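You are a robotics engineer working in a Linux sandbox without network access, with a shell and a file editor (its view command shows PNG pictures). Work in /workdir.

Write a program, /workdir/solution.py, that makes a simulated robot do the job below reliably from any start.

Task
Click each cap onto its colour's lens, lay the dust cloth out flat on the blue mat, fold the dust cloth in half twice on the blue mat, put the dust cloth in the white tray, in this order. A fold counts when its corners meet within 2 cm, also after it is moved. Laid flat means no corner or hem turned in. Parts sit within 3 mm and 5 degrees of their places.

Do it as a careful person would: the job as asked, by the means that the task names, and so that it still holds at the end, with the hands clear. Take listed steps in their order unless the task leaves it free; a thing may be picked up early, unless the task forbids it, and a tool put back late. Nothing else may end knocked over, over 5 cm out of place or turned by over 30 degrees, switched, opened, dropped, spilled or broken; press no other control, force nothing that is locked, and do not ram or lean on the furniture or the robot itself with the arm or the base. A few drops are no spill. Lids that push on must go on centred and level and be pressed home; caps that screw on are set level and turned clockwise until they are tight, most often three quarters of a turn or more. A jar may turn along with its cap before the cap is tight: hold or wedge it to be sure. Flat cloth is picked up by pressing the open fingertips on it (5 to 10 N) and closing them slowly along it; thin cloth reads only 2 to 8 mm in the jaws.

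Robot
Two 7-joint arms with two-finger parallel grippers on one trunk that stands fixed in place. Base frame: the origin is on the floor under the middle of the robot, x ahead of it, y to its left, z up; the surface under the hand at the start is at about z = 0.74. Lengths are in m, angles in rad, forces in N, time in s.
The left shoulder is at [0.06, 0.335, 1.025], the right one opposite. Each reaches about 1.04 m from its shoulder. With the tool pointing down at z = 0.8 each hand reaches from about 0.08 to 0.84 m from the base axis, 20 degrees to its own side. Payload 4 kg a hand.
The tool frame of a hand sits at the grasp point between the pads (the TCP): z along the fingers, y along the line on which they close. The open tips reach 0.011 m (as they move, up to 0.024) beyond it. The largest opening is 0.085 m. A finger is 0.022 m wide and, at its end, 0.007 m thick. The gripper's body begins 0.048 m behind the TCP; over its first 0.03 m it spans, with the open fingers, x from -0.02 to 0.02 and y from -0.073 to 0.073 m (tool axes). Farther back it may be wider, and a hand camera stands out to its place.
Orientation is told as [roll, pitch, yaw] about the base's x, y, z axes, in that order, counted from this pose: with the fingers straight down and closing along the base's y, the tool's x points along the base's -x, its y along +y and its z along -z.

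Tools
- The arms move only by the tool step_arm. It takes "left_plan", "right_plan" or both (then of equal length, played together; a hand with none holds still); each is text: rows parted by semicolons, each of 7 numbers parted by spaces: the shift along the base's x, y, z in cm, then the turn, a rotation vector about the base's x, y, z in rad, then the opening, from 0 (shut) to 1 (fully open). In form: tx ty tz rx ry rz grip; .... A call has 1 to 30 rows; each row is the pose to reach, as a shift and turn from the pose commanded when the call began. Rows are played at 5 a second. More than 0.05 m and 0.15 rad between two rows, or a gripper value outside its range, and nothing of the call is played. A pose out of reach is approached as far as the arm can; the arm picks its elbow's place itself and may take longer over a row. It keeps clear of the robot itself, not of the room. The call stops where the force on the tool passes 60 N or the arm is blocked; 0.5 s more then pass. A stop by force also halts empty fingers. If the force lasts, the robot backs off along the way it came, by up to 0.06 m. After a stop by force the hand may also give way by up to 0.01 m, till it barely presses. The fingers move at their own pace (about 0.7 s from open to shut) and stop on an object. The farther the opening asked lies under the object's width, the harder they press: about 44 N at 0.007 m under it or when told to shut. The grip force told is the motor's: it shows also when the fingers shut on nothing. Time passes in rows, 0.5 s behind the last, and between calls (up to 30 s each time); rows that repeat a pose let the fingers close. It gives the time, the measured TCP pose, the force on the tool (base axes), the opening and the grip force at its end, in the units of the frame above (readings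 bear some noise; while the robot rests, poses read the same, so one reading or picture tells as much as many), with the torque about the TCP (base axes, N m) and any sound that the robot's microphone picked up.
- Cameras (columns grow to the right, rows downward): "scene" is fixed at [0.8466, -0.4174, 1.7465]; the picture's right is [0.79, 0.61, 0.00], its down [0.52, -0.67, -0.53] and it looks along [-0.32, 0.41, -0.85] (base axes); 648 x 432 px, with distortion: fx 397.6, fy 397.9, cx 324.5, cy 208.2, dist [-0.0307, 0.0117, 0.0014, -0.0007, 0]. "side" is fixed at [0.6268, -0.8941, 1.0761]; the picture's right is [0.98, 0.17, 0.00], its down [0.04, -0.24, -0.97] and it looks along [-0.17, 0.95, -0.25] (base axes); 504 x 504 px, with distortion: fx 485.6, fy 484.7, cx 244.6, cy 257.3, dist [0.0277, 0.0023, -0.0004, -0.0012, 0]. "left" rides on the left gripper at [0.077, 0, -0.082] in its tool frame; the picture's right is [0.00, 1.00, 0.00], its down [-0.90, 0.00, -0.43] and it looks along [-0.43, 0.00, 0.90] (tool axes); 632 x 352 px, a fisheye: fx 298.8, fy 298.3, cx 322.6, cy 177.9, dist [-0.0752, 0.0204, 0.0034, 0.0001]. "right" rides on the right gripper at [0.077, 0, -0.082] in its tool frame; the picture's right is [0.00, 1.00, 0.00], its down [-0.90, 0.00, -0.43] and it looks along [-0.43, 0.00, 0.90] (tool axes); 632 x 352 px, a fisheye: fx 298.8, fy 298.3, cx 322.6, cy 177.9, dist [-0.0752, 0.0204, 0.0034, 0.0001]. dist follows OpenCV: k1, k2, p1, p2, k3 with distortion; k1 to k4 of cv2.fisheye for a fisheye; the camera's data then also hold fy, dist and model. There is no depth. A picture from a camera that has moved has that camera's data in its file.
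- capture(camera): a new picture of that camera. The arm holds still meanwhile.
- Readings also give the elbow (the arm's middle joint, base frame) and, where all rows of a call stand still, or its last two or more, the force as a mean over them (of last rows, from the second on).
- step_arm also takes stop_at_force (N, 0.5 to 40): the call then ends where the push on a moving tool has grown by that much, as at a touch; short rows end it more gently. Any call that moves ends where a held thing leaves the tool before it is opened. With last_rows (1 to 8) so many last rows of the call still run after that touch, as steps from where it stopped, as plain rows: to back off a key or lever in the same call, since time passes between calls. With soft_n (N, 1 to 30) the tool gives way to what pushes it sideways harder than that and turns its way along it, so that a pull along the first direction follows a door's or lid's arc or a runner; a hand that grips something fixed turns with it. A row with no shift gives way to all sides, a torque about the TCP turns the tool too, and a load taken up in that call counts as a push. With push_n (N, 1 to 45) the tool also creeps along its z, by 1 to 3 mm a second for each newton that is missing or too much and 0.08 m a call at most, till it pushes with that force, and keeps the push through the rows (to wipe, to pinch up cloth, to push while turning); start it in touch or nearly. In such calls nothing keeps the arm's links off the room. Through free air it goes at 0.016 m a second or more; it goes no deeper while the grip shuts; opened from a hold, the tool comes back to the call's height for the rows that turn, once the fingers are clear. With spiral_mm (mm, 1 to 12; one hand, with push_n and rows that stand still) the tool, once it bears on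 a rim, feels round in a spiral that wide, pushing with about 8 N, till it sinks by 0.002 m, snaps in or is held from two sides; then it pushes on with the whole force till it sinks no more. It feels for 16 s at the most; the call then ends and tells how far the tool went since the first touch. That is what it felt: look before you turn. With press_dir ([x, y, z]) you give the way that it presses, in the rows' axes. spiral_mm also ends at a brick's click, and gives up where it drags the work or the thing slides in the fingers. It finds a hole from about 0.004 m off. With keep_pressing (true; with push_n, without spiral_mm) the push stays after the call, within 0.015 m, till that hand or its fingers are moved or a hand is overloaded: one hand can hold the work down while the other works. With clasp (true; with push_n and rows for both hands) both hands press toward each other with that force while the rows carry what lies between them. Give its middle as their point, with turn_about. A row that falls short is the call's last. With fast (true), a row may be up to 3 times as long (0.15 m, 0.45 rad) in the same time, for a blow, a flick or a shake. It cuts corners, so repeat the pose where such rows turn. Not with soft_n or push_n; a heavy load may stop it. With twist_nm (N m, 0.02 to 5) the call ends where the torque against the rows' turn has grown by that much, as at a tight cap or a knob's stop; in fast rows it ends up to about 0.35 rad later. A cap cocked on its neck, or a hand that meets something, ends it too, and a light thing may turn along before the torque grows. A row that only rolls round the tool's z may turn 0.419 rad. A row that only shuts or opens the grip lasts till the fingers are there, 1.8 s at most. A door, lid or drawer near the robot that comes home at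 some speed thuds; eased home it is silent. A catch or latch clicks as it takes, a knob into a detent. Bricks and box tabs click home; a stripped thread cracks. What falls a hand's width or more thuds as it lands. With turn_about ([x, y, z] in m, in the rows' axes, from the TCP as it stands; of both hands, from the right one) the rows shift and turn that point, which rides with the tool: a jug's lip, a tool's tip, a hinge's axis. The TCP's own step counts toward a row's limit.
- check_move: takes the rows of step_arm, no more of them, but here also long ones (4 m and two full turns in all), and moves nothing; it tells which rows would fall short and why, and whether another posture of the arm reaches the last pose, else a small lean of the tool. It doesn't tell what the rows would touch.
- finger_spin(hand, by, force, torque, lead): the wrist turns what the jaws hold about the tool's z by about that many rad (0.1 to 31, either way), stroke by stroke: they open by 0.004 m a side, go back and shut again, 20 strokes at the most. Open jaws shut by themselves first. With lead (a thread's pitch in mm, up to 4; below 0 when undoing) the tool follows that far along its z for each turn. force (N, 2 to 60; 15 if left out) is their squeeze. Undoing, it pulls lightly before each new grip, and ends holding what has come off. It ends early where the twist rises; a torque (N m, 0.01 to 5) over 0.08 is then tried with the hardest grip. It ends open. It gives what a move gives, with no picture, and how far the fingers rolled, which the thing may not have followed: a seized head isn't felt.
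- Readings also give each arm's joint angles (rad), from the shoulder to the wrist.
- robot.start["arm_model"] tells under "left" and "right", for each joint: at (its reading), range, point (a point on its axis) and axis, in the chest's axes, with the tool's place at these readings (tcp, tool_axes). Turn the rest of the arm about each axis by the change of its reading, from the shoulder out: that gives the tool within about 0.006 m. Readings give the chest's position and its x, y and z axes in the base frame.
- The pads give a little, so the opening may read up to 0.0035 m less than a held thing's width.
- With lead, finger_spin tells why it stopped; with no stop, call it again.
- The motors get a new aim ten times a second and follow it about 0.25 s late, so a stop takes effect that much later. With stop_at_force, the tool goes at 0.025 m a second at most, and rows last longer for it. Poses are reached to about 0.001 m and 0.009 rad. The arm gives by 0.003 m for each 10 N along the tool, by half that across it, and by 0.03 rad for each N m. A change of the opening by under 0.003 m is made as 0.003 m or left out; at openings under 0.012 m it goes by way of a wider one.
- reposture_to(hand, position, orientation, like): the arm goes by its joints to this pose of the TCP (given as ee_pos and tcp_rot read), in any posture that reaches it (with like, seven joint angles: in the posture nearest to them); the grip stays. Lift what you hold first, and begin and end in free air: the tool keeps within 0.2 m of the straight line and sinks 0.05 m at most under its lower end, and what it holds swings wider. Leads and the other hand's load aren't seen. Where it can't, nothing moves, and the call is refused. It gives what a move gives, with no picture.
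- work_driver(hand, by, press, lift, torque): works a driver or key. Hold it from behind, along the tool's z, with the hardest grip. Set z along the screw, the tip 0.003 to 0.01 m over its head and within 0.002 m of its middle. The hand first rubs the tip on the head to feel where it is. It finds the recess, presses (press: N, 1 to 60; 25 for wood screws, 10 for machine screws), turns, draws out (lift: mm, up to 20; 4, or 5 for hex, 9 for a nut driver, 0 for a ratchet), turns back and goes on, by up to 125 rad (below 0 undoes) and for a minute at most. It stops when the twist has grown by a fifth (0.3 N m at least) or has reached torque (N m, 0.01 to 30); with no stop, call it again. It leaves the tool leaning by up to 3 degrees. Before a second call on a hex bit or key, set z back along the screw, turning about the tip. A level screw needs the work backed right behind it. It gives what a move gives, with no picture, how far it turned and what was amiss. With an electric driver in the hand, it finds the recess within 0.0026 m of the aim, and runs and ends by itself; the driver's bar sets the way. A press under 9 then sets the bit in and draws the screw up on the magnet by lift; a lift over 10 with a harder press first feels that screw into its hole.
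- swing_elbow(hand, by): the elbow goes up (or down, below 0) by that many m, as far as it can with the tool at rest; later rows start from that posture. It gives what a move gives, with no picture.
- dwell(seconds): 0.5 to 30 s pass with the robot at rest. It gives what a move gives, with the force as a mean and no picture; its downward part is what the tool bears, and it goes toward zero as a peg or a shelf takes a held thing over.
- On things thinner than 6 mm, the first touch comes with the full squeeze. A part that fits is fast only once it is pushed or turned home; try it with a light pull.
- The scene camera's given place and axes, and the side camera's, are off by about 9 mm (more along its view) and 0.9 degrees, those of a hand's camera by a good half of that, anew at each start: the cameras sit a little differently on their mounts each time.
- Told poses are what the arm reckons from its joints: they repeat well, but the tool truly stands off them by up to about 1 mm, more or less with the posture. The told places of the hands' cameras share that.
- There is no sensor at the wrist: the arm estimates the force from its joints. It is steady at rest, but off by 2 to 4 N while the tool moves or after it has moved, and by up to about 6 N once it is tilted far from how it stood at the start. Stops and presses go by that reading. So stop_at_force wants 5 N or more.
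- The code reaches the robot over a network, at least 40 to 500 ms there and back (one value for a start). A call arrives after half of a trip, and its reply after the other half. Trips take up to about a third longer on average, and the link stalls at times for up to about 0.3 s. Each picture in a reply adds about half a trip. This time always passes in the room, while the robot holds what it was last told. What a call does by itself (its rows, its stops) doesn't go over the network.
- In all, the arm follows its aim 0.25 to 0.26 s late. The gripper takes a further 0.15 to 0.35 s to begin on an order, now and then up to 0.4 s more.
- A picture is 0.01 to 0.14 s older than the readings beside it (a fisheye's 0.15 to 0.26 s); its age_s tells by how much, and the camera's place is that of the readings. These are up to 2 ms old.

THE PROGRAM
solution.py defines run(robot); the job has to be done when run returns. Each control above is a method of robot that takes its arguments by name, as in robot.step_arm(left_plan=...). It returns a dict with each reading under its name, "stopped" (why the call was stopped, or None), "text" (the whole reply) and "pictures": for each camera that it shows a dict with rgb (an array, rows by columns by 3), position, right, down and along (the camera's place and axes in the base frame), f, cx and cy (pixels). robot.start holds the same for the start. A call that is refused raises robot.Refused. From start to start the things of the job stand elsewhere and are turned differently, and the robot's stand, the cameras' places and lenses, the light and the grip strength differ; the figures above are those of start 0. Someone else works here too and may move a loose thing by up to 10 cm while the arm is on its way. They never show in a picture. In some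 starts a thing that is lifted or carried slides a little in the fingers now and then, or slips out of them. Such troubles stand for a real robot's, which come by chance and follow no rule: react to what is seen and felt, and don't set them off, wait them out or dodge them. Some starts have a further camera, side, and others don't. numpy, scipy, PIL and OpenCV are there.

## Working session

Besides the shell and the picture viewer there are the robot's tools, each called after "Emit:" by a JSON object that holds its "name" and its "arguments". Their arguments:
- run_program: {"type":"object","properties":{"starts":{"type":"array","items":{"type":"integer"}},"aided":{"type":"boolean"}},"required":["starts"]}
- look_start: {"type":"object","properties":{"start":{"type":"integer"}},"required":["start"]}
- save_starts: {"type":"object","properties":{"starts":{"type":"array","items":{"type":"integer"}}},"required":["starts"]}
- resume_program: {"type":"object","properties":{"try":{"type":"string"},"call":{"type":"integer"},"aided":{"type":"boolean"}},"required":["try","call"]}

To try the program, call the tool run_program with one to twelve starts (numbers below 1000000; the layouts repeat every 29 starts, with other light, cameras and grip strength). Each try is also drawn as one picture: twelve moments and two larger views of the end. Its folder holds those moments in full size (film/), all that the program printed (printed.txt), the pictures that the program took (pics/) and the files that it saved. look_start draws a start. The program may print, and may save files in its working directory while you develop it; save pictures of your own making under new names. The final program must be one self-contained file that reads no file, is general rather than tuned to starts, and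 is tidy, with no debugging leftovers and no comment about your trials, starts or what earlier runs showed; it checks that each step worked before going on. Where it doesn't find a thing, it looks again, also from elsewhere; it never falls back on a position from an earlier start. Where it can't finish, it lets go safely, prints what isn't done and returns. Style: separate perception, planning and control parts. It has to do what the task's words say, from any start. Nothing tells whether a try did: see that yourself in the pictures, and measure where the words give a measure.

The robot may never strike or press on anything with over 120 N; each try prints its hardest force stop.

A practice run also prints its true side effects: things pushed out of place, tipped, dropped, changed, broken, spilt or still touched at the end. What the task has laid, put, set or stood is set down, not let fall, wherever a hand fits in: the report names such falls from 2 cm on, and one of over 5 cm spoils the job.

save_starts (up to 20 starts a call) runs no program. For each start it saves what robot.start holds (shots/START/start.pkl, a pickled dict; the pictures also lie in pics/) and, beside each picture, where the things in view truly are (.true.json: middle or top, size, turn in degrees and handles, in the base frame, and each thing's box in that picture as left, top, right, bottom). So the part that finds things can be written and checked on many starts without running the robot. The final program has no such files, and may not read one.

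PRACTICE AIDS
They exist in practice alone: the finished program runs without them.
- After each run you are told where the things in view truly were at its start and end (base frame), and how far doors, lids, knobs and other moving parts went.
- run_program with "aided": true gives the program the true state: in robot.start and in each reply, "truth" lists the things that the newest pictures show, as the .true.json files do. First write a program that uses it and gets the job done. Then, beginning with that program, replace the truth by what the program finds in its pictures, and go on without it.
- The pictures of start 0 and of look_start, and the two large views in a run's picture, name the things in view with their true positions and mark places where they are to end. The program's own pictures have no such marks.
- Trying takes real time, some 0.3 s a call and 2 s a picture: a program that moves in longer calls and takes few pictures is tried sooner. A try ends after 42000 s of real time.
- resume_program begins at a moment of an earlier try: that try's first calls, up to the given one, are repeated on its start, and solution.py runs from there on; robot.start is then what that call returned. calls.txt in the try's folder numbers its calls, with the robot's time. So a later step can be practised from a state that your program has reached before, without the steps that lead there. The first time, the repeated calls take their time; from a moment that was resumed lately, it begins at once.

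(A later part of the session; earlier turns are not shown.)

```bash
cd /workdir && cat src/50_clothjob.py
```

```text
# ---------------------------------------------------------------------------
# Control: the cloth
# ---------------------------------------------------------------------------

PLEAT_WIDTHS = (0.00175, 0.0045)
CLOTH_TRIES = 12


class ClothWork:
    """Both hands spread the cloth, fold it twice and put it in the tray."""

    def __init__(self, arms, site):
        self.arms, self.site, self.mat = arms, site, site.mat
        self.tray = None
        self.folds = 0
        self.spreads = 0
        self.shakes = 0

    def finish(self):
        """Goes on from wherever a trouble has left the cloth; tells whether it lies folded in the tray."""
        for _ in range(CLOTH_TRIES):
            try:
                if self.folds < 2:
                    self.fold_again(self.fold_once(*self.lay_flat()))
                self.stow()
                return True
            except Trouble as trouble:
                print(f"cloth: {trouble}")
                log("TROUBLE", trouble); log_cloth(self.arms, "then")  # DEV
                self.let_go()
        return False

    def lift(self, hands, height):
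        self.arms.follow([{hand: pose._replace(p=pose.p + height * UP) for hand in hands if (pose := self.arms.pose(hand))}])

    def rise(self):
        """Lifts the hands that are near the table."""
        low = [hand for hand in HANDS if self.arms.pose(hand).p[2] < TABLE_Z + 0.12]
        if low:
            self.lift(low, 0.07)

    def slip_off(self, hand):
        """Opens a hand and draws it back along its fingers."""
        pose = self.arms.pose(hand)
        pose = pose._replace(grip=max(pose.grip, 0.3))
        back = pose._replace(p=pose.p - 0.045 * pose.R[:, 2])
        self.arms.follow([{hand: pose}, {hand: back}, {hand: back._replace(p=point(back.p, max(back.p[2], TABLE_Z + 0.16)))}])

    def let_go(self):
        """Sets down what the hands hold, and takes them clear, as far as each of these moves succeeds."""
        aloft = [hand for hand in HANDS if self.arms.holds(hand) and tips_of(self.arms.pose(hand))[2] > MAT_Z + 0.05][:1]
        others = sorted((hand for hand in HANDS if hand not in aloft), key=lambda hand: -SIDE[hand] * self.arms.pose(hand).p[1])
        for move, hands in ((self.slip_off, others), (self.step_aside, others), (self.trail, aloft)):
            for hand in hands:
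                with suppress(Trouble):
                    move(hand)

    def step_aside(self, hand):
        self.arms.straighten(hand, aside_pose(hand, self.mat))

    def trail(self, hand):
        self.arms.follow(trailing_way(hand, self.arms.pose(hand), self.mat), step=0.035)
        self.slip_off(hand)
        self.folds = 0

    def carry(self, ways, step):
        """Moves the held cloth, and checks that the hands still have it."""
        self.arms.follow(ways, step=step)
        if not all(self.arms.holds(hand) for hand in ways[0]):
            raise Trouble("it has left the fingers")

    def look_over(self):
        """Lifts both hands over the mat and takes their pictures."""
        self.rise()
        self.arms.travel({hand: overview_pose(hand, self.mat) for hand in HANDS})
        views = self.arms.look(*HANDS)
        log_cloth(self.arms, "overview")  # DEV
        return views

    def overview(self):
        """The cloth's outline; once it has been on its way to the tray, it is looked for there too."""
        views = self.look_over()
        return Outline(views + [self.look_at_tray("left")] if self.tray else views, self.mat)

    def pinch(self, nips, outline, radius, shift=np.zeros(2)):
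        """Presses the open fingertips on the cloth, if it still lies as it did, closes them along it and lifts it a little."""
        self.arms.travel({hand: nip_pose(nip, 0.05) for hand, nip in nips.items()})
        self.arms.follow([{hand: nip_pose(nip, 0.004) for hand, nip in nips.items()}], stop_at_force=15)
        if not all(outline.matches(view, nip.xy, radius) for view, nip in zip(self.arms.look(*nips), nips.values())):
            log(" match", DEBUG["match"])  # DEV
            raise Trouble("it has been moved")
        poses = {hand: self.arms.pose(hand) for hand in nips}
        bias = [self.arms.force(hand)[2] for hand in nips]  # DEV
        shares = [0, 0, *(np.linspace(0.2, 1, 5) if shift.any() else [1]), 1]
        self.arms.play({hand: [Pose(pose.p + share * point(shift, 0), pose.R, pose.grip * (1 - share)) for share in shares]
                        for hand, pose in poses.items()}, push_n=7, press_dir=DOWNWARD)
        bias += [self.arms.force(hand)[2] for hand in nips]  # DEV
        self.lift(nips, 0.025)
        log(" pinch", DEBUG["match"], np.array(bias) / 1000, ["%.2f %.2f" % (nip.yaw, nip.tilt) for nip in nips.values()], [rel_near(self.arms, hand) for hand in nips])  # DEV

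    def has_pleat(self, hand):
        return PLEAT_WIDTHS[0] < self.arms.width(hand) < PLEAT_WIDTHS[1]

    def unpinch(self, nips):
        """Sets the pleats down and opens the fingers along the cloth, which smooths them out."""
        self.arms.follow([{hand: nip_pose(nip, 0.003)._replace(grip=0) for hand, nip in nips.items()}])
        self.arms.play({hand: [self.arms.pose(hand)._replace(grip=share * nip.opening) for share in (0, 0, 1)]
                        for hand, nip in nips.items()}, push_n=5, press_dir=DOWNWARD)
        self.lift(nips, 0.04)

    def take_corner(self, hand, corner):
        """Looks at a corner from close by and pinches it, anew after each miss; gives the corner as it was taken."""
        nip = corner_nip(hand, corner)[0]
        for _ in range(4):
            self.arms.travel({hand: nip_pose(nip, 0.14)._replace(grip=1)})
            outline = Outline(self.arms.look(hand), self.mat)
            was = corner.xy  # DEV
            corner = outline.corner_near(corner.xy, 0.04)
            if corner is None or corner_nip(hand, corner) is None:
                raise Trouble("a corner is not where it was")
            k = true_corners(self.arms, 0); log(" corner", hand, "%.2f" % corner.flaw, "moved", corner.xy - was, "err", k is not None and min(corner.xy - k[:, :2], key=np.linalg.norm))  # DEV
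            nip = corner_nip(hand, corner)[0]
            self.pinch({hand: nip}, outline, 0.05)
            if self.has_pleat(hand):
                return corner
            self.unpinch({hand: nip})
        raise Trouble("the fingers got no hold of a corner")

    def spread(self, corners):
        self.spreads += 1
        if hand_gap(self.arms.pose("left"), nip_pose(corner_nip("right", corners["right"])[0], 0.14)) < 0.1:
            self.arms.travel({"left": aside_pose("left", self.mat)})
        corners["right"] = self.take_corner("right", corners["right"])
        self.arms.follow([{"right": SpreadPlan(corners, self.mat).making_room("right")}])
        corners["left"] = self.take_corner("left", corners["left"])
        plan = SpreadPlan(corners, self.mat)
        self.carry(plan.hang(), 0.04)
        self.arms.follow(plan.lay(), step=0.025)
        log(" laid", [rel_near(self.arms, hand) for hand in HANDS])  # DEV
        self.arms.follow(plan.release(), step=0.012)

    def shake_out(self, outline):
        """Undoes folds and tangles, each time from another side, so that other corners show."""
        hand, nip = loose_end(outline, self.mat, -2.0 + 2.4 * self.shakes)
        self.shakes += 1
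        self.arms.travel({other: aside_pose(other, self.mat) for other in HANDS if other != hand})
        self.pinch({hand: nip}, outline, 0.05)
        if not self.arms.holds(hand):
            raise Trouble("the fingers closed on nothing")
        self.trail(hand)
        self.spreads = 0

    def slide(self, strokes):
        """Presses the shut fingertips on the cloth and slides it over the mat."""
        self.arms.travel({hand: nip_pose(start, 0.05) for hand, (start, _) in strokes.items()})
        self.arms.follow([{hand: nip_pose(start, 0.004) for hand, (start, _) in strokes.items()}])
        self.arms.play({hand: [between(nip_pose(start, 0.004), nip_pose(end, 0.004), share) for share in (0, 0, *np.linspace(0, 1, 11))]
                        for hand, (start, end) in strokes.items()}, push_n=6, press_dir=DOWNWARD)
        log(" slide", [(a.xy, b.xy - a.xy) for a, b in strokes.values()])  # DEV
        self.lift(strokes, 0.03)

    def smooth(self, outline, unroll):
        """Draws the cloth taut; with unroll, it first rolls out the far corners that do not show."""
        sheet = outline.sheet(CLOTH_SIZE)
        for hand, xy in zip(HANDS, sheet.corners[[2, 1]]):
            if unroll and outline.corner_near(xy, 0.025, 0.55) is None:
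                self.slide({hand: unrolling_stroke(hand, sheet)})
                outline = self.overview()
        self.slide(stretching_strokes(sheet, outline, self.mat))

    def lay_flat(self):
        """Works on the cloth till it lies flat; gives its outline and its corners."""
        smoothed = 0
        for _ in range(10):
            outline = self.overview()
            corners = outline.flat_corners()
            log("flat?", corners is not None, DEBUG["flat"], "area %.3f" % (outline.area / CLOTH_SIZE.prod()))  # DEV
            if corners is not None and (smoothed or not self.spreads):
                self.folds = self.spreads = 0
                return outline, corners
            smoothed = smoothed + 1 if outline.area > 0.9 * CLOTH_SIZE.prod() and smoothed < 3 else 0
            if smoothed:
                self.smooth(outline, smoothed > 1)
            elif self.folds == 0 and self.spreads < 4 and (corners := short_edge(outline.corners())):
                log("spread", DEBUG["pairs"][:3], [k.xy for k in corners.values()])  # DEV
                self.spread(corners)
            else:
                self.shake_out(outline)
        raise Trouble("it does not lie flat")

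    def pinch_middles(self, nips, outline, outward):
        """Pinches the middles of edges, and checks that as much cloth lies on either side of each hand."""
        self.pinch(nips, outline, 0.2)
        for view, hand in zip(self.arms.look(*nips), nips):
            off = to_middle(cloth_rim(view, self.mat), tips_of(self.arms.pose(hand))[:2], outward[hand])
            log(" off", hand, off, DEBUG["ends"])  # DEV
            if not self.has_pleat(hand) or off is not None and np.linalg.norm(off) > 0.0045:
                self.unpinch(nips)
                raise Trouble("the fingers missed the middle of an edge")

    def fold_once(self, outline, corners):
        """Leaves the left hand on the crease; gives the rectangle of the halved cloth."""
        plan = FirstFoldPlan(corners, self.mat, self.site.table_edge)
        self.pinch_middles(plan.nips, outline, {hand: nip.yaw for hand, nip in plan.nips.items()})
        self.folds = 1
        self.carry(plan.hang(), 0.03)
        self.carry(plan.lay(), 0.025)
        self.arms.follow(plan.release(), step=0.03)
        self.lift(["right"], 0.08)
        self.arms.travel({"right": looking_pose(plan.goal.middle - 0.03 * plan.goal.axes[1], FOLD_YAW + np.pi, 0.26)})
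        return self.halved(plan.goal)

    def halved(self, goal):
        outline, beyond = Outline(self.arms.look("right"), self.mat), self.site.table_edge + 0.005
        half = outline.sheet(HALF_SIZE, goal, beyond)
        log_cloth(self.arms, "half"); log("half", np.array(half), outline.fits(half, HALF_SIZE, beyond), DEBUG["fits"])  # DEV
        if not outline.fits(half, HALF_SIZE, beyond):
            raise Trouble("the first fold is askew")
        return half

    def fold_again(self, half):
        plan = SecondFoldPlan(half, self.site.table_edge)
        first, *others = plan.approach()
        self.arms.travel(first)
        self.arms.follow(others)
        self.arms.follow(plan.scoop(), step=0.006)
        log(" scoop overhang", plan.overhang, rel_near(self.arms, "right"))  # DEV
        if not self.has_pleat("right"):
            raise Trouble("the fingers did not get both corners")
        held = {hand: tips_of(self.arms.pose(hand))[:2] for hand in HANDS}
        self.carry(plan.flip(held), 0.045)
        lower = dict(zip(HANDS, half.corners[[1, 0]]))
        for height in (0.026, 0.011):
            lower = {hand: outermost(view, lower[hand], [SIDE[hand], -1] @ half.axes) for hand, view in zip(HANDS, self.arms.look(*HANDS))}
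            log(" lower moved", [(lower[hand] - half.corners[end]) @ half.axes.T for hand, end in zip(HANDS, (1, 0))]); log_stack(self.arms, "seen", lower)  # DEV
            landing = plan.over(held, lower, 1, height)
            self.arms.follow([landing], step=0.015)
        log_stack(self.arms, "landed", lower)  # DEV
        self.arms.follow(plan.release(landing), step=0.015)
        self.folds = 2
        self.rise()
        self.arms.travel({"left": overview_pose("left", self.mat)})
        self.lift(["right"], 0.08)
        self.arms.straighten("right", overview_pose("right", self.mat))
        log_stack(self.arms, "released", lower)  # DEV

    def quartered(self, outline):
        """The rectangle of the twice folded cloth."""
        folded = outline.sheet(QUARTER_SIZE)
        log("folded", np.array(folded), "area %.3f" % (4 * outline.area / np.prod(CLOTH_SIZE)), outline.fits(folded, QUARTER_SIZE), DEBUG["fits"])  # DEV
        if not outline.fits(folded, QUARTER_SIZE):
            self.folds = 1
            raise Trouble("the second fold is askew")
        return folded

    def note_tray(self, hand, view, least):
        """Keeps the tray's place if a view confirms at least that share of its outline."""
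        tray, confirmed = find_tray(view, self.site.mats[hand])
        log("tray", hand, tray and np.array(tray), confirmed, truth(self.arms.reading).get("white tray", {}).get("top"))  # DEV
        if confirmed >= least:
            self.tray = tray

    def look_at_tray(self, hand):
        self.arms.travel({other: aside_pose(other, self.mat) for other in HANDS if other != hand})
        self.arms.travel({hand: tray_poses(self.mat)[hand]})
        view = self.arms.look(hand)[0]
        self.note_tray(hand, view, 0.7)
        return view

    def stow(self):
        outline = self.overview()
        plan = StowPlan(self.quartered(outline))
        for hand in HANDS:
            if self.tray is None:
                self.look_at_tray(hand)
        if self.tray is None:
            raise Trouble("the tray is not in sight")
        self.arms.travel({"right": aside_pose("right", self.mat)})
        self.pinch({"left": plan.nip}, outline, 0.15, plan.shift)
        if not self.arms.holds("left"):
            raise Trouble("the fingers missed the crease")
        self.carry(plan.carry(self.tray), 0.03)
        self.note_tray("left", self.arms.look("left")[0], 0.5)
        self.arms.follow(plan.lower(self.tray), step=0.03)
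        self.arms.follow(plan.release(self.tray))
        self.rise()
        outline = Outline([self.look_at_tray("left")], self.mat)
        log_cloth(self.arms, "stowed"); log("in tray", self.tray.outside(outline.border).max())  # DEV
        self.quartered(outline)
        if self.tray.outside(outline.border).max() > -0.002:
            raise Trouble("it is not all inside the tray")
```

```bash
cd /workdir && cat src/30_arms.py src/35_site.py src/90_dev.py
```

```text
# ---------------------------------------------------------------------------
# Control: the arms
# ---------------------------------------------------------------------------

EMPTY_WIDTH = 0.001
USUAL_POSTURE = [0, 0.5, 0, 1.4, 0, 1.3, 0]


class Arms:
    """Plays absolute poses on the robot and keeps its newest readings."""

    def __init__(self, robot):
        self.robot = robot
        self.reading = robot.start
        self.snaps = 0
        self.mounts = {camera: np.zeros(6) for camera in robot.start["pictures"]}
        self.grip = {hand: min(1.0, robot.start[hand + "_width"] / FULL_OPENING) for hand in HANDS}

    def pose(self, hand):
        R = Rotation.from_euler("xyz", self.reading[hand + "_tcp_rot"]).as_matrix() @ TOOL_DOWN
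        return Pose(np.array(self.reading[hand + "_ee_pos"], float), R, self.grip[hand])

    def width(self, hand):
        return self.reading[hand + "_width"]

    def force(self, hand):  # DEV
        return np.array(self.reading[hand + "_force"], float)  # DEV
  # DEV
    def note(self, reading):
        self.reading = reading
        self.snaps += any(line.startswith("heard") and ("snap" in line or "click" in line)
                          for line in reading["text"].splitlines())
        return reading

    def holds(self, hand):
        return self.grip[hand] == 0 and self.width(hand) > EMPTY_WIDTH

    def send(self, rows, options):
        plans = {}
        for hand, poses in rows.items():
            now = self.pose(hand)
            plans[hand + "_plan"] = "; ".join(
                " ".join("%.4f" % value for value in [*(100 * (pose.p - now.p)), *turn_between(now.R, pose.R), pose.grip])
                for pose in poses)
        try:
            self.note(self.robot.step_arm(**plans, **options))
        except self.robot.Refused as refusal:
            raise Trouble(f"a move was refused: {refusal}") from refusal
        log_step(self, rows, options)  # DEV
        return self.reading["stopped"] or ""

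    def play(self, rows, **options):
        """Plays rows of poses, a list for each hand, to their end or to a touch that the options wait for."""
        count = max(len(poses) for poses in rows.values())
        rows = {hand: poses + poses[-1:] * (count - len(poses)) for hand, poses in rows.items()}
        gaps = [hand_gap(*(rows[hand][k] if hand in rows else self.pose(hand) for hand in HANDS)) for k in range(count)]
        if min(gaps) < min(0, hand_gap(*map(self.pose, HANDS)) - 0.002):
            raise Trouble("the hands would meet")
        first = 0
        while True:
            part = {hand: poses[first:first + 30] for hand, poses in rows.items()}
            stopped = self.send(part, options)
            last_row = re.search(r"in row (\d+)", stopped)
            played = int(last_row[1]) if last_row else min(30, count - first)
            self.grip.update({hand: poses[played - 1].grip for hand, poses in part.items()})
            missed = max(np.linalg.norm(self.pose(hand).p - poses[played - 1].p) for hand, poses in part.items())
            if "blocked" in stopped or "its limit" in stopped or "out of reach" in self.reading["text"] and missed > 0.008:
                raise Trouble("an arm could not go on")
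            if first + played == count or stopped and "left the tool" not in stopped:
                return
            first += max(played - 1, 1)

    def follow(self, ways, step=0.045, **options):
        """Moves through waypoints, each a dict of poses by hand. A shut hand opens before it moves on."""
        now = {hand: self.pose(hand) for way in ways for hand in way}
        rows = {hand: [] for hand in now}
        for way in ways:
            goal = {**now, **{hand: reachable(hand, pose) for hand, pose in way.items()}}
            opens = any(now[hand].grip == 0 < goal[hand].grip for hand in now)
            count = max(rows_between(now[hand], goal[hand], step) for hand in now)
            for hand in now:
                rows[hand] += [now[hand]._replace(grip=goal[hand].grip)] * opens
                rows[hand] += [between(now[hand], goal[hand], k / count) for k in range(1, count + 1)]
            now = goal
        self.play(rows, **options)

    def winding(self, hand):
        model = self.robot.start["arm_model"][hand]
        return np.pi + np.sign(np.dot(model["axis"][6], model["tool_axes"][2])) * self.reading[hand + "_joint angles"][6]

    def travel(self, goals, **options):
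        """Moves through free air, rolling each wrist the way round that keeps it off its stop."""
        goals, rolls = {hand: reachable(hand, goal) for hand, goal in goals.items()}, {}
        for hand, goal in goals.items():
            shortest = swing_and_roll(self.pose(hand).R, goal.R)[1]
            wound, wanted = self.winding(hand), winding(hand, goal)
            rolls[hand] = wanted - wound + wrap(shortest - wanted + wound)
            if abs(wrap(wanted)) < WRIST_SLACK and -WRIST_SLACK < wound + shortest < 2 * np.pi + 2 * WRIST_SLACK:
                rolls[hand] = shortest
        count = max(rows_between(self.pose(hand), goal, 0.045, rolls[hand]) for hand, goal in goals.items())
        self.play({hand: [between(self.pose(hand), goal, k / count, rolls[hand]) for k in range(1, count + 1)]
                   for hand, goal in goals.items()}, **options)

    def straighten(self, hand, goal):
        """Goes to a pose by the joints, so that shoulder and wrist end up bent the usual way round, far from their ends."""
        angles = Rotation.from_matrix(goal.R @ TOOL_DOWN).as_euler("xyz")
        try:
            self.note(self.robot.reposture_to(hand=hand, position=goal.p.tolist(), orientation=angles.tolist(), like=USUAL_POSTURE))
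        except self.robot.Refused:
            log("straighten refused")  # DEV
            self.travel({hand: goal})
        log("straighten", self.reading["time_s"], str(self.reading[hand + "_joint angles"]))  # DEV

    def look(self, *cameras):
        """Pictures taken once the arms have come to rest."""
        self.note(self.robot.dwell(seconds=0.5))
        return [View(self.robot.capture(camera=camera)["pictures"][camera], self.mounts[camera]) for camera in cameras]

# ---------------------------------------------------------------------------
# Control: looking round
# ---------------------------------------------------------------------------

class Site:
    """The fixed things of the workplace, measured from several sides by both hand cameras."""

    def __init__(self, arms):
        self.arms = arms
        self.views = {hand: [View(arms.robot.start["pictures"][hand], arms.mounts[hand])] for hand in HANDS}
        for hand in HANDS:
            if arms.reading[hand + "_joint angles"][1] < 0:
                arms.straighten(hand, arms.pose(hand))
        self.mat = self.first_sight_of_mat()
        self.visit(survey_poses(self.mat))
        self.mats = {hand: calibrate(self.views[hand], self.mat) for hand in HANDS}
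        self.mat = Rectangle(*np.mean(list(self.mats.values()), 0))
        self.table_edge = table_front(self.views["right"], self.mats["right"]) or table_front(self.views["left"], self.mats["left"])

    def visit(self, poses):
        """Takes a picture from each pose, in the order that rolls the wrists least."""
        ordered = {hand: sorted(stops, key=lambda pose: abs(winding(hand, pose) - self.arms.winding(hand)))
                   for hand, stops in poses.items()}
        for stop in zip(*ordered.values()):
            self.arms.travel(dict(zip(ordered, stop)))
            for hand, view in zip(ordered, self.arms.look(*ordered)):
                self.views[hand].append(view)

    def first_sight_of_mat(self):
        try:
            return rough_mat([self.views[hand][0] for hand in HANDS])
        except Trouble:
            self.visit({hand: [Pose(np.array([0.5, side * 0.2, 1.1]), tool(side * 0.4), 1)]
                        for hand, side in zip(HANDS, (1, -1))})
            return rough_mat([self.views[hand][-1] for hand in HANDS])


import time as _time
_T=[_time.time()]
QUIET=[True]
def log_step(A,rows,options):
    r=A.reading; gap=min(hand_gap(*[rows[h][k] if h in rows else A.pose(h) for h in HANDS]) for k in range(len(next(iter(rows.values())))))
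    odd=['GAP %.3f'%gap]*(gap<0.015)+[l[:150] for l in r['text'].split('\n') if 'out of reach' in l or l.startswith('heard') and 'snap' not in l]
    for h in rows:
        j=r[h+'_joint angles']
        if j[1]<0.2 or abs(j[0])>1.8 or abs(j[6])>2.95: odd.append('%s joints %s'%(h,j))
    if QUIET[0] and not odd and (not r['stopped'] or 'spiral_mm' in options or 'left the tool' in r['stopped']): return
    log('  STEP t=%.1f'%r['time_s'],(r['stopped'] or '')[:110],odd or '',' | '.join('%s %s F%s w%.4f'%(h[0],r[h+'_ee_pos'],r[h+'_force'],r[h+'_width']) for h in rows))
def truth(r):
    return {t['name']:t for t in (r.get('truth') or [])}
def true_corners(A,show=True):
    c=truth(A.reading).get('dust cloth')
    if not c: return None
    k=np.array(c['own_corners'])
    if show: print('  CLOTH',c['own_corners'],c['lies_open'],c['top_z'],{f'{i}{j}':int(round(1000*np.linalg.norm(k[i]-k[j]))) for i in range(4) for j in range(i)})
    return k
def pinch(A,tg,g0=0.55,force=7,n=10,shift=None,g1=0):
    A.follow([{h:tips_at(h,xy,0.035,R,g0) for h,(xy,R) in tg.items()},{h:tips_at(h,xy,0.002,R,g0) for h,(xy,R) in tg.items()}])
    rows={}
    for h in tg:
        p=A.pose(h); s=shift[h] if shift else np.zeros(3)
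        rows[h]=[p]*2+[Pose(p.p+s*k/n,p.R,g0+(g1-g0)*k/n) for k in range(1,n+1)]+[Pose(p.p+s,p.R,g1)]
    return A.play(rows,push_n=force)
def chk(A,hand,poses):
    now=A.pose(hand)
    plan="; ".join(" ".join("%.4f"%v for v in [*(100*(p.p-now.p)),*turn_between(now.R,p.R),p.grip]) for p in poses)
    t=A.robot.check_move(**{hand+'_plan':plan})['text']
    return 'ok' if t.startswith('every') else t[26:200]
def lower_tip_at(p,R,grip):
    w=grip*FULL_OPENING; n=R[:,1]*np.sign(R[2,1])
    return Pose(np.array(p)+n*w/2-(TIP_AHEAD-0.013*grip**2)*R[:,2],R,grip)

np.set_printoptions(precision=4,suppress=True,legacy='1.25')
def _fmt(a):
    if isinstance(a,(float,np.floating)): return '%.4f'%a
    if isinstance(a,np.ndarray): return '['+' '.join('%.0f'%(1000*x) if abs(x)>0.02 else '%.1f'%(1000*x) for x in a.ravel())+']'
    if isinstance(a,(tuple,list)): return '('+' '.join(_fmt(x) for x in a)+')'
    return str(a)
_LOG=[None]
def log(*a):
    if _LOG[0] is None: _LOG[0]=open('log.txt','w')
    _LOG[0].write(' '.join(_fmt(x) for x in a)+'\n'); _LOG[0].flush()
def true_cap(A,c):
    t=truth(A.reading).get(c+' lens cap'); return t and (np.array(t['centre']),t['tilt'])
def log_cloth(A,tag):
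    c=truth(A.reading).get('dust cloth')
    if not c: return None
    k=np.array(c['own_corners']); d={f'{i}{j}':int(round(1000*np.linalg.norm(k[i]-k[j]))) for i in range(4) for j in range(i)}
    near=' '.join('%s:%d'%(a,b) for a,b in d.items() if b<100)
    log(' CLOTH',tag,'t%.0f'%A.reading['time_s'],*(k[:2] if near.count(':')>1 else k),near,'open %.2f'%c['lies_open'],'top %.3f'%c['top_z'])
    return k
def rel(A,hand,p):
    q=A.pose(hand); return (p-tips_of(q))@q.R
def rel_near(A,hand):
    k=true_corners(A,0)
    if k is None: return ''
    t=tips_of(A.pose(hand)); i=np.linalg.norm(k-t,axis=1).argmin(); return ('%s c%d w%.1f'%(hand[0],i,1000*A.width(hand)),rel(A,hand,k[i]))
def true_ends(A,hand):
    k=true_corners(A,0)
    if k is None: return ''
    t=tips_of(A.pose(hand)); i=np.argsort(np.abs(k[:,1]-t[1]))[:2]
    return [rel(A,hand,k[j]) for j in i]
def save_site(A,S):
    import pickle
    pickle.dump(dict(mounts=A.mounts,mat=tuple(S.mat),mats={h:tuple(m) for h,m in S.mats.items()},edge=S.table_edge,model=A.robot.start['arm_model']),open('site.pkl','wb'))
def load_site(robot,name):
    import pickle
    d=pickle.load(open(f'/workdir/runs/{name}/site.pkl','rb')); robot.start.setdefault('pictures',{}); robot.start['arm_model']=d['model']
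    A=Arms(robot); A.mounts=d['mounts']; S=Site.__new__(Site); S.arms=A; S.mat=Rectangle(*d['mat']); S.mats={h:Rectangle(*m) for h,m in d['mats'].items()}; S.table_edge=d['edge']
    for h in HANDS:
        if A.width(h)<0.007: A.grip[h]=0
    return A,S
def resumed(robot):
    import glob,pickle,os
    t=robot.start['time_s']; p=np.array(robot.start['left_ee_pos'])
    found=[f for f in sorted(glob.glob('/workdir/runs/*_start*/site.pkl'))[-40:] if os.path.exists(f[:-8]+'calls.txt') and any(l.split()[3]=='dwell' and abs(float(l.split()[1])-t)<0.06 for l in open(f[:-8]+'calls.txt') if len(l.split())>3)
           and abs(pickle.load(open(f,'rb'))['mat'][1]-truth(robot.start)['blue mat']['top'][1])<0.01]
    log('site',t,[f.split('/')[-2] for f in found]); A,S=load_site(robot,found[0].split('/')[-2]); save_site(A,S); return A,S
def variant(options):
    import os
    f='/workdir/exp/counter'; k=int(open(f).read()); open(f,'w').write(str(k+1)); v=options[k%len(options)]; log('VARIANT',k,v); return v
def log_stack(A,tag,lower):
    k=true_corners(A,0)
    if k is not None: log(' ',tag,*((k[:,:2]-lower['right'])@Rectangle(0,0,azimuth(lower['left']-lower['right']),0,0).axes.T))
```

```bash
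cd /workdir && cat src/16_cloth.py src/20_kin.py src/18_tray.py && cat dev/lib.py exp/a2.py exp/r6.py mk.sh
```

```text
# ---------------------------------------------------------------------------
# Perception: the cloth
# ---------------------------------------------------------------------------

CLOTH_SIZE = np.array([0.398, 0.298])
HALF_SIZE = CLOTH_SIZE / [2, 1]
QUARTER_SIZE = CLOTH_SIZE / 2 - [0, 0.005]
FOLD_PLAY = 0.013
# A corner of an outline: the azimuths of its edges, counter-clockwise ahead and behind, and how far from square it is.
Corner = namedtuple("Corner", "xy ahead behind flaw")


def cloth_and_bare(view, mat):
    """The pixels that show the cloth, and those that show what it lies on. On the mat, all that is warm is cloth."""
    rows, columns = view.hsv.shape[:2]
    coarse = view.on_level(view.bearings(np.mgrid[2:columns:4, 2:rows:4].T), MAT_Z)
    on_mat = cv2.resize(mat.outside(coarse).reshape(-1, (columns + 1) // 4), (columns, rows)) < -0.006
    blue = view.paint("mat")
    lit = view.hsv[..., 2] > 0.7 * np.median(np.append(view.hsv[..., 2][blue & on_mat], 0.4))
    table = view.paint("table") & (view.hsv[..., 1] < 0.33) & ~on_mat
    return view.paint("cloth") | view.paint("warm") & on_mat & lit, (blue | table) & lit


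def cloth_rim(view, mat):
    """The exact points where a view shows the cloth ending on what it lies on."""
    cloth, bare = cloth_and_bare(view, mat)
    pixels = view.edges("cloth")
    pixels = pixels[within(grown(cloth, 3) & grown(bare, 4), pixels)]
    return view.on_level(view.bearings(pixels), MAT_Z + 0.002) if len(pixels) else np.zeros((0, 2))


def to_middle(rim, xy, outward):
    """The way from a place near an edge of the cloth, along that edge, to its middle; None where its ends do not show."""
    axes = Rectangle(0, 0, outward, 0, 0).axes
    out, along = axes @ (rim - xy).T
    ends = [along[(np.abs(out + 0.012) < 0.016) & (way * along > 0.08)] for way in (1, -1)]
    DEBUG["ends"] = [np.median(end) for end in ends if len(end)]  # DEV
    return axes[1] * np.mean([np.median(end) for end in ends]) if min(map(len, ends)) > 5 else None


def outermost(view, near, outward):
    """The corner of the lying cloth near a place that juts out farthest in a direction, seen from that side."""
    pixels = np.argwhere(grown(grown(view.paint("cloth"), -2), 2))[:, ::-1]
    xy = view.on_level(view.bearings(pixels), MAT_Z + 0.003) if len(pixels) else np.zeros((0, 2))
    xy = xy[np.linalg.norm(xy - near, axis=1) < 0.05]
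    if len(xy) < 200:
        raise Trouble("a corner of the lower half is not in sight")
    return xy[np.argsort(xy @ outward)[-5:]].mean(0)


class Outline:
    """The cloth's outline from above, as some views agree on it."""

    def __init__(self, views, mat):
        self.mat = mat
        self.chart = chart = Chart(mat.middle - [0.36, 0.42], mat.middle + [0.26, 0.62], 0.002)
        drawn = np.max([chart.draw(view, np.dstack(cloth_and_bare(view, mat)), MAT_Z) for view in views], 0)
        found = patches(grown(grown((drawn[..., 0] > 0.3) & (drawn[..., 1] < 0.8), -1), 1), 1500)
        if not found:
            raise Trouble("the cloth is not in sight")
        self.mask = ndimage.binary_fill_holes(grown(grown(found[0], 2), -2))
        self.area = self.mask.sum() * chart.cell ** 2
        self.depths = chart.cell * np.where(self.mask, ndimage.distance_transform_edt(self.mask) - 0.5,
                                            0.5 - ndimage.distance_transform_edt(~self.mask))
        cells = max(cv2.findContours(np.uint8(self.mask), cv2.RETR_EXTERNAL, cv2.CHAIN_APPROX_NONE)[0], key=len)
        self.border = evenly(chart.place(cells[:, 0, ::-1]), chart.cell)
        rim = np.vstack([cloth_rim(view, mat) for view in views])
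        self.rim = rim[np.abs(self.depth(rim)) < 0.005]

    def depth(self, xy):
        """How far points lie inside the outline; below 0 outside."""
        charted = np.clip(xy, self.chart.xy[1, 1], self.chart.xy[-2, -2])
        return self.chart.read(self.depths, charted) - np.linalg.norm(xy - charted, axis=-1)

    def corners(self):
        """The outline's points that may be corners of the cloth, in counter-clockwise order."""
        ahead, behind = (np.roll(self.border, shift, 0) - self.border for shift in (-10, 10))
        angles = (np.arctan2(*behind.T[::-1]) - np.arctan2(*ahead.T[::-1])) % (2 * np.pi)
        sharpest = (angles == ndimage.minimum_filter1d(angles, 17, mode="wrap")) & (angles < 2.25)
        found = []
        for index in np.nonzero(sharpest)[0]:
            sides = [line_through(self.border[(index + way * np.arange(3, 15)) % len(angles)]) for way in (1, -1)]
            (first, ahead, bent), (second, behind, more_bent) = sides
            share = np.linalg.lstsq(np.array([ahead, -behind]).T, second - first, rcond=None)[0][0]
            xy = first + share * ahead
            if np.linalg.norm(xy - self.border[index]) > 0.008:
                xy = self.border[index]
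            skew = abs(wrap(azimuth(behind) - azimuth(ahead) - np.pi / 2))
            found.append(Corner(xy, azimuth(ahead), azimuth(behind), skew + 200 * (bent + more_bent)))
        return found

    def sheet(self, size, guess=None, beyond=0.0):
        """The rectangle of about this size that fits the part of the outline beyond some x."""
        guess = guess or Rectangle.around(self.border)
        rim = self.rim[self.rim[:, 0] > beyond]
        return Rectangle(*fit(lambda values: Rectangle(*values).outside(rim), [*guess[:3], *size],
                              [0.02, 0.02, 0.1, 0.01, 0.01], narrowing(0.02, 0.002)))

    def corner_near(self, xy, radius, flaw=9.0):
        """The squarest corner near a place, or None."""
        near = [corner for corner in self.corners() if np.linalg.norm(corner.xy - xy) < radius and corner.flaw < flaw]
        return min(near, key=lambda corner: corner.flaw, default=None)

    def least_spans(self, corners):
        """The least length and the least width between facing points of the edges that join four corners."""
        count = len(self.border)
        ends = [np.linalg.norm(self.border - xy, axis=1).argmin() for xy in corners]
        sides = [self.border[np.int32(first + np.linspace(0.04, 0.96, 24) * ((last - first) % count)) % count]
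                 for first, last in zip(ends, np.roll(ends, -1))]
        return np.array([np.linalg.norm(sides[k] - sides[k + 2][::-1], axis=1).min() for k in (1, 0)])

    def flat_corners(self):
        """The cloth's corners if it lies flat on the mat, lengthwise, with nothing turned in; else None."""
        corners = [self.corner_near(xy, 0.025, 0.55) for xy in self.sheet(CLOTH_SIZE).corners]
        DEBUG["flat"] = ["%.2f" % k.flaw if k else "-" for k in corners]  # DEV
        if None in corners:
            return None
        corners = np.array([corner.xy for corner in corners])
        DEBUG["flat"] += [self.least_spans(corners), self.mat.outside(corners).max()]  # DEV
        flat = np.all(self.least_spans(corners) > CLOTH_SIZE - [0.008, 0.012]) and self.mat.outside(corners).max() < 0.002
        return corners if flat else None

    def fits(self, sheet, size, beyond=0.0):
        """Whether a sheet fitted to the outline has the size that it should, and nothing juts out from it."""
        off = sheet.outside(self.rim[self.rim[:, 0] > beyond])
        DEBUG["fits"] = (np.array(sheet[3:]) - size, np.percentile(off, [2, 10, 50, 90, 98]), len(off))  # DEV
        return np.all(np.abs(sheet[3:] - size) < FOLD_PLAY) and np.percentile(off, 98) < FOLD_PLAY

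    def matches(self, view, xy, radius):
        """Whether a later view, also one from close by, shows the cloth round a place as it was."""
        cloth, bare = (mask[::4, ::4].ravel() for mask in cloth_and_bare(view, self.mat))
        rays = view.bearings(np.argwhere(np.ones(view.hsv[::4, ::4, 0].shape))[:, ::-1] * 4)
        depths = [self.depth(view.on_level(rays, MAT_Z + height)) for height in (0, 0.01, 0.02, 0.03)]
        near = np.linalg.norm(view.on_level(rays, MAT_Z) - xy, axis=1) < radius
        wrong = cloth & (np.max(depths, 0) < -0.007) | bare & (depths[0] > 0.007)
        DEBUG["match"] = "%.3f" % ((wrong & near).sum() / ((cloth | bare) & near).sum())  # DEV
        return (wrong & near).sum() < 0.03 * ((cloth | bare) & near).sum()


def evenly(loop, spacing):
    """A closed line smoothed, turned counter-clockwise and evenly spaced."""
    loop = ndimage.gaussian_filter1d(loop, 1, axis=0, mode="wrap")
    if cv2.contourArea(np.float32(loop), oriented=True) < 0:
        loop = loop[::-1]
    loop = np.vstack([loop, loop[:1]])
    way = np.append(0, np.cumsum(np.linalg.norm(np.diff(loop, axis=0), axis=1)))
    return np.column_stack([np.interp(np.arange(0, way[-1], spacing), way, values) for values in loop.T])


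def line_through(points):
    """The middle of some points, their direction from the first to the last, and their scatter across it."""
    middle = points.mean(0)
    _, spreads, (way, _) = np.linalg.svd(points - middle)
    return middle, way * np.sign(way @ (points[-1] - points[0])), spreads[1] / np.sqrt(len(points))

# ---------------------------------------------------------------------------
# Planning: hand poses
# ---------------------------------------------------------------------------

TOOL_DOWN = np.diag([-1.0, 1.0, -1.0])
SHOULDER = {"left": np.array([0.06, 0.335, 1.025]), "right": np.array([0.06, -0.335, 1.025])}
UPPER_ARM, FOREARM = 0.42, 0.315
WRIST_BACK = 0.309
WRIST_NEAREST, WRIST_REACH, WRIST_FARTHEST = 0.252, 0.718, 0.731
WRIST_SLACK = 0.2
TIP_AHEAD = 0.024
FINGER_HALF_WIDTH = 0.011
FULL_OPENING = 0.085
# Balls (x, y, z, radius) in the tool frame that enclose a hand, its camera and its wrist.
HAND_BALLS = np.array([
    [0, 0, 0.008, 0.016], [0, 0.035, -0.035, 0.022], [0, -0.035, -0.035, 0.022],
    [0, 0.045, -0.07, 0.022], [0, -0.045, -0.07, 0.022], [0, 0, -0.11, 0.042],
    [0, 0, -0.16, 0.042], [0, 0, -0.21, 0.042], [0, 0, -0.26, 0.046], [0, 0, -0.309, 0.058],
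    [0.085, 0, -0.098, 0.024], [0.058, 0.03, -0.155, 0.025], [0.058, -0.03, -0.155, 0.025],
    [-0.04, 0, -0.11, 0.026]])


def tool(yaw, tilt=0.0):
    """Tool axes at a yaw; a positive tilt points the fingers away from the camera's side."""
    return turn(yaw * UP) @ turn([0, -tilt, 0]) @ TOOL_DOWN


def leaned(R, toward, angle):
    """The axes R leaned so that the fingers point toward an azimuth."""
    return turn(angle * np.array([np.sin(toward), -np.cos(toward), 0])) @ R


def wrist_distance(hand, tcp, R):
    return np.linalg.norm(tcp - WRIST_BACK * R[:, 2] - SHOULDER[hand])


def in_reach(hand, tips, R, limit=WRIST_REACH):
    """R, leaned about the fingertips as little as the arm's reach demands."""
    axis = unit(np.cross(R[:, 2], tips - SHOULDER[hand]))
    for angle in np.arange(0, 1.6, 0.01) * np.sign(wrist_distance(hand, tips - TIP_AHEAD * R[:, 2], R) - 0.5):
        leaning = turn(angle * axis) @ R
        if WRIST_NEAREST <= wrist_distance(hand, tips - TIP_AHEAD * leaning[:, 2], leaning) <= limit:
            break
    return leaning


def tip_ahead(grip):
    """How far the fingertips reach beyond the TCP at an opening."""
    return TIP_AHEAD - 0.013 * grip ** 2


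def tips_of(pose):
    return pose.p + TIP_AHEAD * pose.R[:, 2]


def tips_at(hand, xy, height, R, grip=0.0, floor=MAT_Z, limit=WRIST_REACH):
    """The pose with the shut fingertips over xy, their lowest edge at a height over the floor."""
    R = in_reach(hand, point(xy, floor + height), R, limit)
    edge = FINGER_HALF_WIDTH * abs(R[2, 0]) + 0.007 * abs(R[2, 1])
    return Pose(point(xy, floor + height + edge) - TIP_AHEAD * R[:, 2], R, grip)


def reachable(hand, pose):
    """A pose, leaned about the fingertips where the arm could not take it otherwise."""
    R = in_reach(hand, tips_of(pose), pose.R, WRIST_FARTHEST)
    return Pose(tips_of(pose) - TIP_AHEAD * R[:, 2], R, pose.grip)


def balls(pose):
    return pose.p + HAND_BALLS[:, :3] @ pose.R.T


def hand_gap(first, second):
    """The clearance between two hands."""
    apart = np.linalg.norm(balls(first)[:, None] - balls(second)[None], axis=2)
    return float((apart - HAND_BALLS[:, 3, None] - HAND_BALLS[None, :, 3]).min())


def swing_and_roll(first, second):
    """The turn that aligns two tools' fingers, and the roll about the fingers that then remains."""
    axis = np.cross(first[:, 2], second[:, 2])
    swing = axis * np.arctan2(np.linalg.norm(axis), first[:, 2] @ second[:, 2]) / max(np.linalg.norm(axis), 1e-9)
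    rest = (turn(swing) @ first).T @ second
    return swing, float(np.arctan2(rest[1, 0], rest[0, 0]))


def rows_between(first, second, step, roll=None):
    """How many rows a move takes, so that none goes farther than a step or turns too much."""
    swing, shortest = swing_and_roll(first.R, second.R)
    angle = np.hypot(np.linalg.norm(swing), shortest if roll is None else roll)
    return int(np.ceil(max(np.linalg.norm(second.p - first.p) / step, angle / 0.14, 1)))


def between(first, second, share, roll=None):
    swing, shortest = swing_and_roll(first.R, second.R)
    R = turn(share * swing) @ first.R @ turn(share * (shortest if roll is None else roll) * UP)
    return Pose(first.p + share * (second.p - first.p), R, second.grip)


def winding(hand, pose):
    """How far a pose rolls the wrist from its stop (0 to 2 pi), where the camera faces the raised elbow."""
    wrist = pose.p - WRIST_BACK * pose.R[:, 2]
    way = unit(wrist - SHOULDER[hand])
    span = min(np.linalg.norm(wrist - SHOULDER[hand]), UPPER_ARM + FOREARM)
    along = (UPPER_ARM ** 2 - FOREARM ** 2 + span ** 2) / (2 * span)
    elbow = SHOULDER[hand] + along * way + np.sqrt(max(UPPER_ARM ** 2 - along ** 2, 0)) * unit(UP - way * way[2])
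    return -azimuth((elbow - wrist) @ pose.R) % (2 * np.pi)



# ---------------------------------------------------------------------------
# Perception: the tray
# ---------------------------------------------------------------------------

TRAY_SIZE = (0.265, 0.215)
TRAY_FLOOR_Z = 0.744
TRAY_RIM_Z = 0.77


def whiteness(view, mat):
    """How much less yellow than the table round the mat each pixel is; 0 for what is dark, blue or orange."""
    red, green, blue = cv2.split(view.smooth + 0.01)
    tint = np.log(2 * blue / (red + green))
    chart = Chart(mat.middle - 0.3, mat.middle + 0.3, 0.004)
    strip = (np.abs(mat.outside(chart.xy) - 0.009) < 0.004) & (chart.draw(view, view.paint("table"), TABLE_Z) > 0.99)
    if strip.sum() < 20:
        return np.zeros_like(tint)
    tint -= np.median(chart.draw(view, tint, TABLE_Z)[strip])
    return tint.clip(0) * (tint < 0.5) * (view.brightness > 0.55)


def find_tray(view, mat):
    """The white box beside the mat, and the share of its outline that the view confirms."""
    white = whiteness(view, mat)
    chart = Chart(mat.middle + [-0.28, 0.1], mat.middle + [0.28, 0.75], 0.004)
    seen = (chart.draw(view, white, TRAY_RIM_Z) > 0.1) & (mat.outside(chart.xy) > 0)
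    found = patches(grown(grown(seen, -3), 3), 0.3 * np.prod(TRAY_SIZE) / chart.cell ** 2)
    if not found:
        return None, 0
    rough = Rectangle.around(chart.xy[found[0]])
    pixels = edges(np.minimum(white, 0.25), 0.09)
    pixels = pixels[within(grown(view.paint("table") & (white < 0.06), 3), pixels)]
    rays = view.bearings(pixels)
    rays = rays[np.abs(rough.outside(view.on_level(rays, TRAY_RIM_Z))) < 0.05]
    levels = [view.on_level(rays, z) for z in np.linspace(TABLE_Z, TRAY_RIM_Z, 4)]

    def errors(guess):
        return np.min([Rectangle(*guess).outside(xy) for xy in levels], 0)

    tray = Rectangle(*fit(errors, [*rough[:3], *TRAY_SIZE], [0.03, 0.03, 0.1, 0.001, 0.001], narrowing(0.03, 0.002)))
    confirmed = levels[-1][np.abs(errors(tray)) < 0.004] - tray.middle
    sectors = np.bincount((np.arctan2(*confirmed.T) % (2 * np.pi) * 12 / np.pi).astype(int), minlength=24)
    return tray, np.mean(sectors >= 4)
import sys,glob,json,pickle; sys.path.insert(0,'/workdir/dev'); sys.path.insert(0,'/workdir')
from cam import load; from layouts import things; from montage import montage
for _f in sorted(glob.glob('/workdir/src/[0-8]*.py')): exec(compile(open(_f).read(),_f,'exec'))
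def files(r,call):
    """pictures taken by the captures that follow this dwell call"""
    r='/workdir/runs/'+r; L=[l.split() for l in open(r+'/calls.txt') if len(l.split())>3 and l.split()[0].isdigit()]
    caps=[int(l[0]) for l in L if l[3]=='capture']; fs=[f for f in sorted(glob.glob(r+'/pics/*.png')) if not f.split('/')[-1].startswith('000')]
    caps=caps[len(caps)-len(fs):]; out=[]; k=call+1
    while k in caps: out.append(fs[caps.index(k)]); k+=1
    return out
def views(r,call):
    d=pickle.load(open(f'/workdir/runs/{r}/site.pkl','rb'))
    return [View(load(f),d['mounts'][f.split('_')[-1][:-4]]) for f in files(r,call)],Rectangle(*d['mat'])
def dwells(r):
    return [(int(l.split()[0]),float(l.split()[1])) for l in open(f'/workdir/runs/{r}/calls.txt') if len(l.split())>3 and l.split()[3]=='dwell']
def at(r,t): return min(dwells(r),key=lambda d:abs(d[1]-t))[0]
def crop(v,xy,h,size=330,z=0.748):
    P=v.project(np.array([[xy[0]+i*h,xy[1]+j*h,z] for i in(-1,1) for j in(-1,1)])); c=v.project(np.array([xy[0],xy[1],z])); n=int(np.ptp(P,axis=0).max())
    return cv2.resize(cv2.getRectSubPix(v.rgb[:,:,::-1].copy(),(n,n),tuple(map(float,c))),(size,size),interpolation=cv2.INTER_CUBIC)
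CLOTH_TRIES=2
def run(robot):
    try:
        A=Arms(robot); S=Site(A); save_site(A,S); W=ClothWork(A,S)
        log('DONE',W.finish())
    except Exception as e:
        import traceback; log('CRASH',traceback.format_exc()[-600:])
def staged(W,half):
    A=W.arms; plan=SecondFoldPlan(half,W.site.table_edge)
    first,*others=plan.approach(); A.travel(first); A.follow(others); A.follow(plan.scoop(),step=0.006)
    log(' scoop',plan.overhang,rel_near(A,'right'))
    held={h:tips_of(A.pose(h))[:2] for h in HANDS}; W.carry(plan.flip(held),0.045)
    lower=dict(zip(HANDS,half.corners[[1,0]]))
    for height in (0.026,0.011):
        lower={h:outermost(v,lower[h],[SIDE[h],-1]@half.axes) for h,v in zip(HANDS,A.look(*HANDS))}
        landing=plan.over(held,lower,1,height); A.follow([landing],step=0.015)
    log_stack(A,'landed',lower); A.look('right','left')
    r,l=plan.release(landing); r0=landing['right']._replace(grip=0.12)
    for k,w in enumerate([{'right':r0},{'right':between(r0,r['right'],0.35)},{'right':between(r0,r['right'],0.7)},r,{'left':landing['left']._replace(grip=0.3)},l]):
        A.follow([w],step=0.015); log_stack(A,'step%d'%k,lower); log('    z',true_corners(A,0)[:,2]-MAT_Z,[A.force(h)/1000 for h in w]); A.look('right')
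    W.rise(); log_stack(A,'rise',lower)
    A.travel({"left": overview_pose("left", W.mat)}); log_stack(A,'left away',lower); W.lift(["right"], 0.08); log_stack(A,'lift',lower); A.look('right')
def run(robot):
    A,S=resumed(robot); W=ClothWork(A,S)
    try:
        staged(W,W.halved(Rectangle(0.535,min(0.15,S.mat.y+0.17)-0.106,FOLD_YAW,0.2,0.3)))
    except Exception as t:
        log('TROUBLE',repr(t)); log(A.reading['text'][:300])
#!/bin/bash
# mk.sh exp.py : library + experiment -> solution.py
cd /workdir; cat src/[0-8]*.py src/90_dev.py $1 > solution.py; python3 -m py_compile solution.py
```

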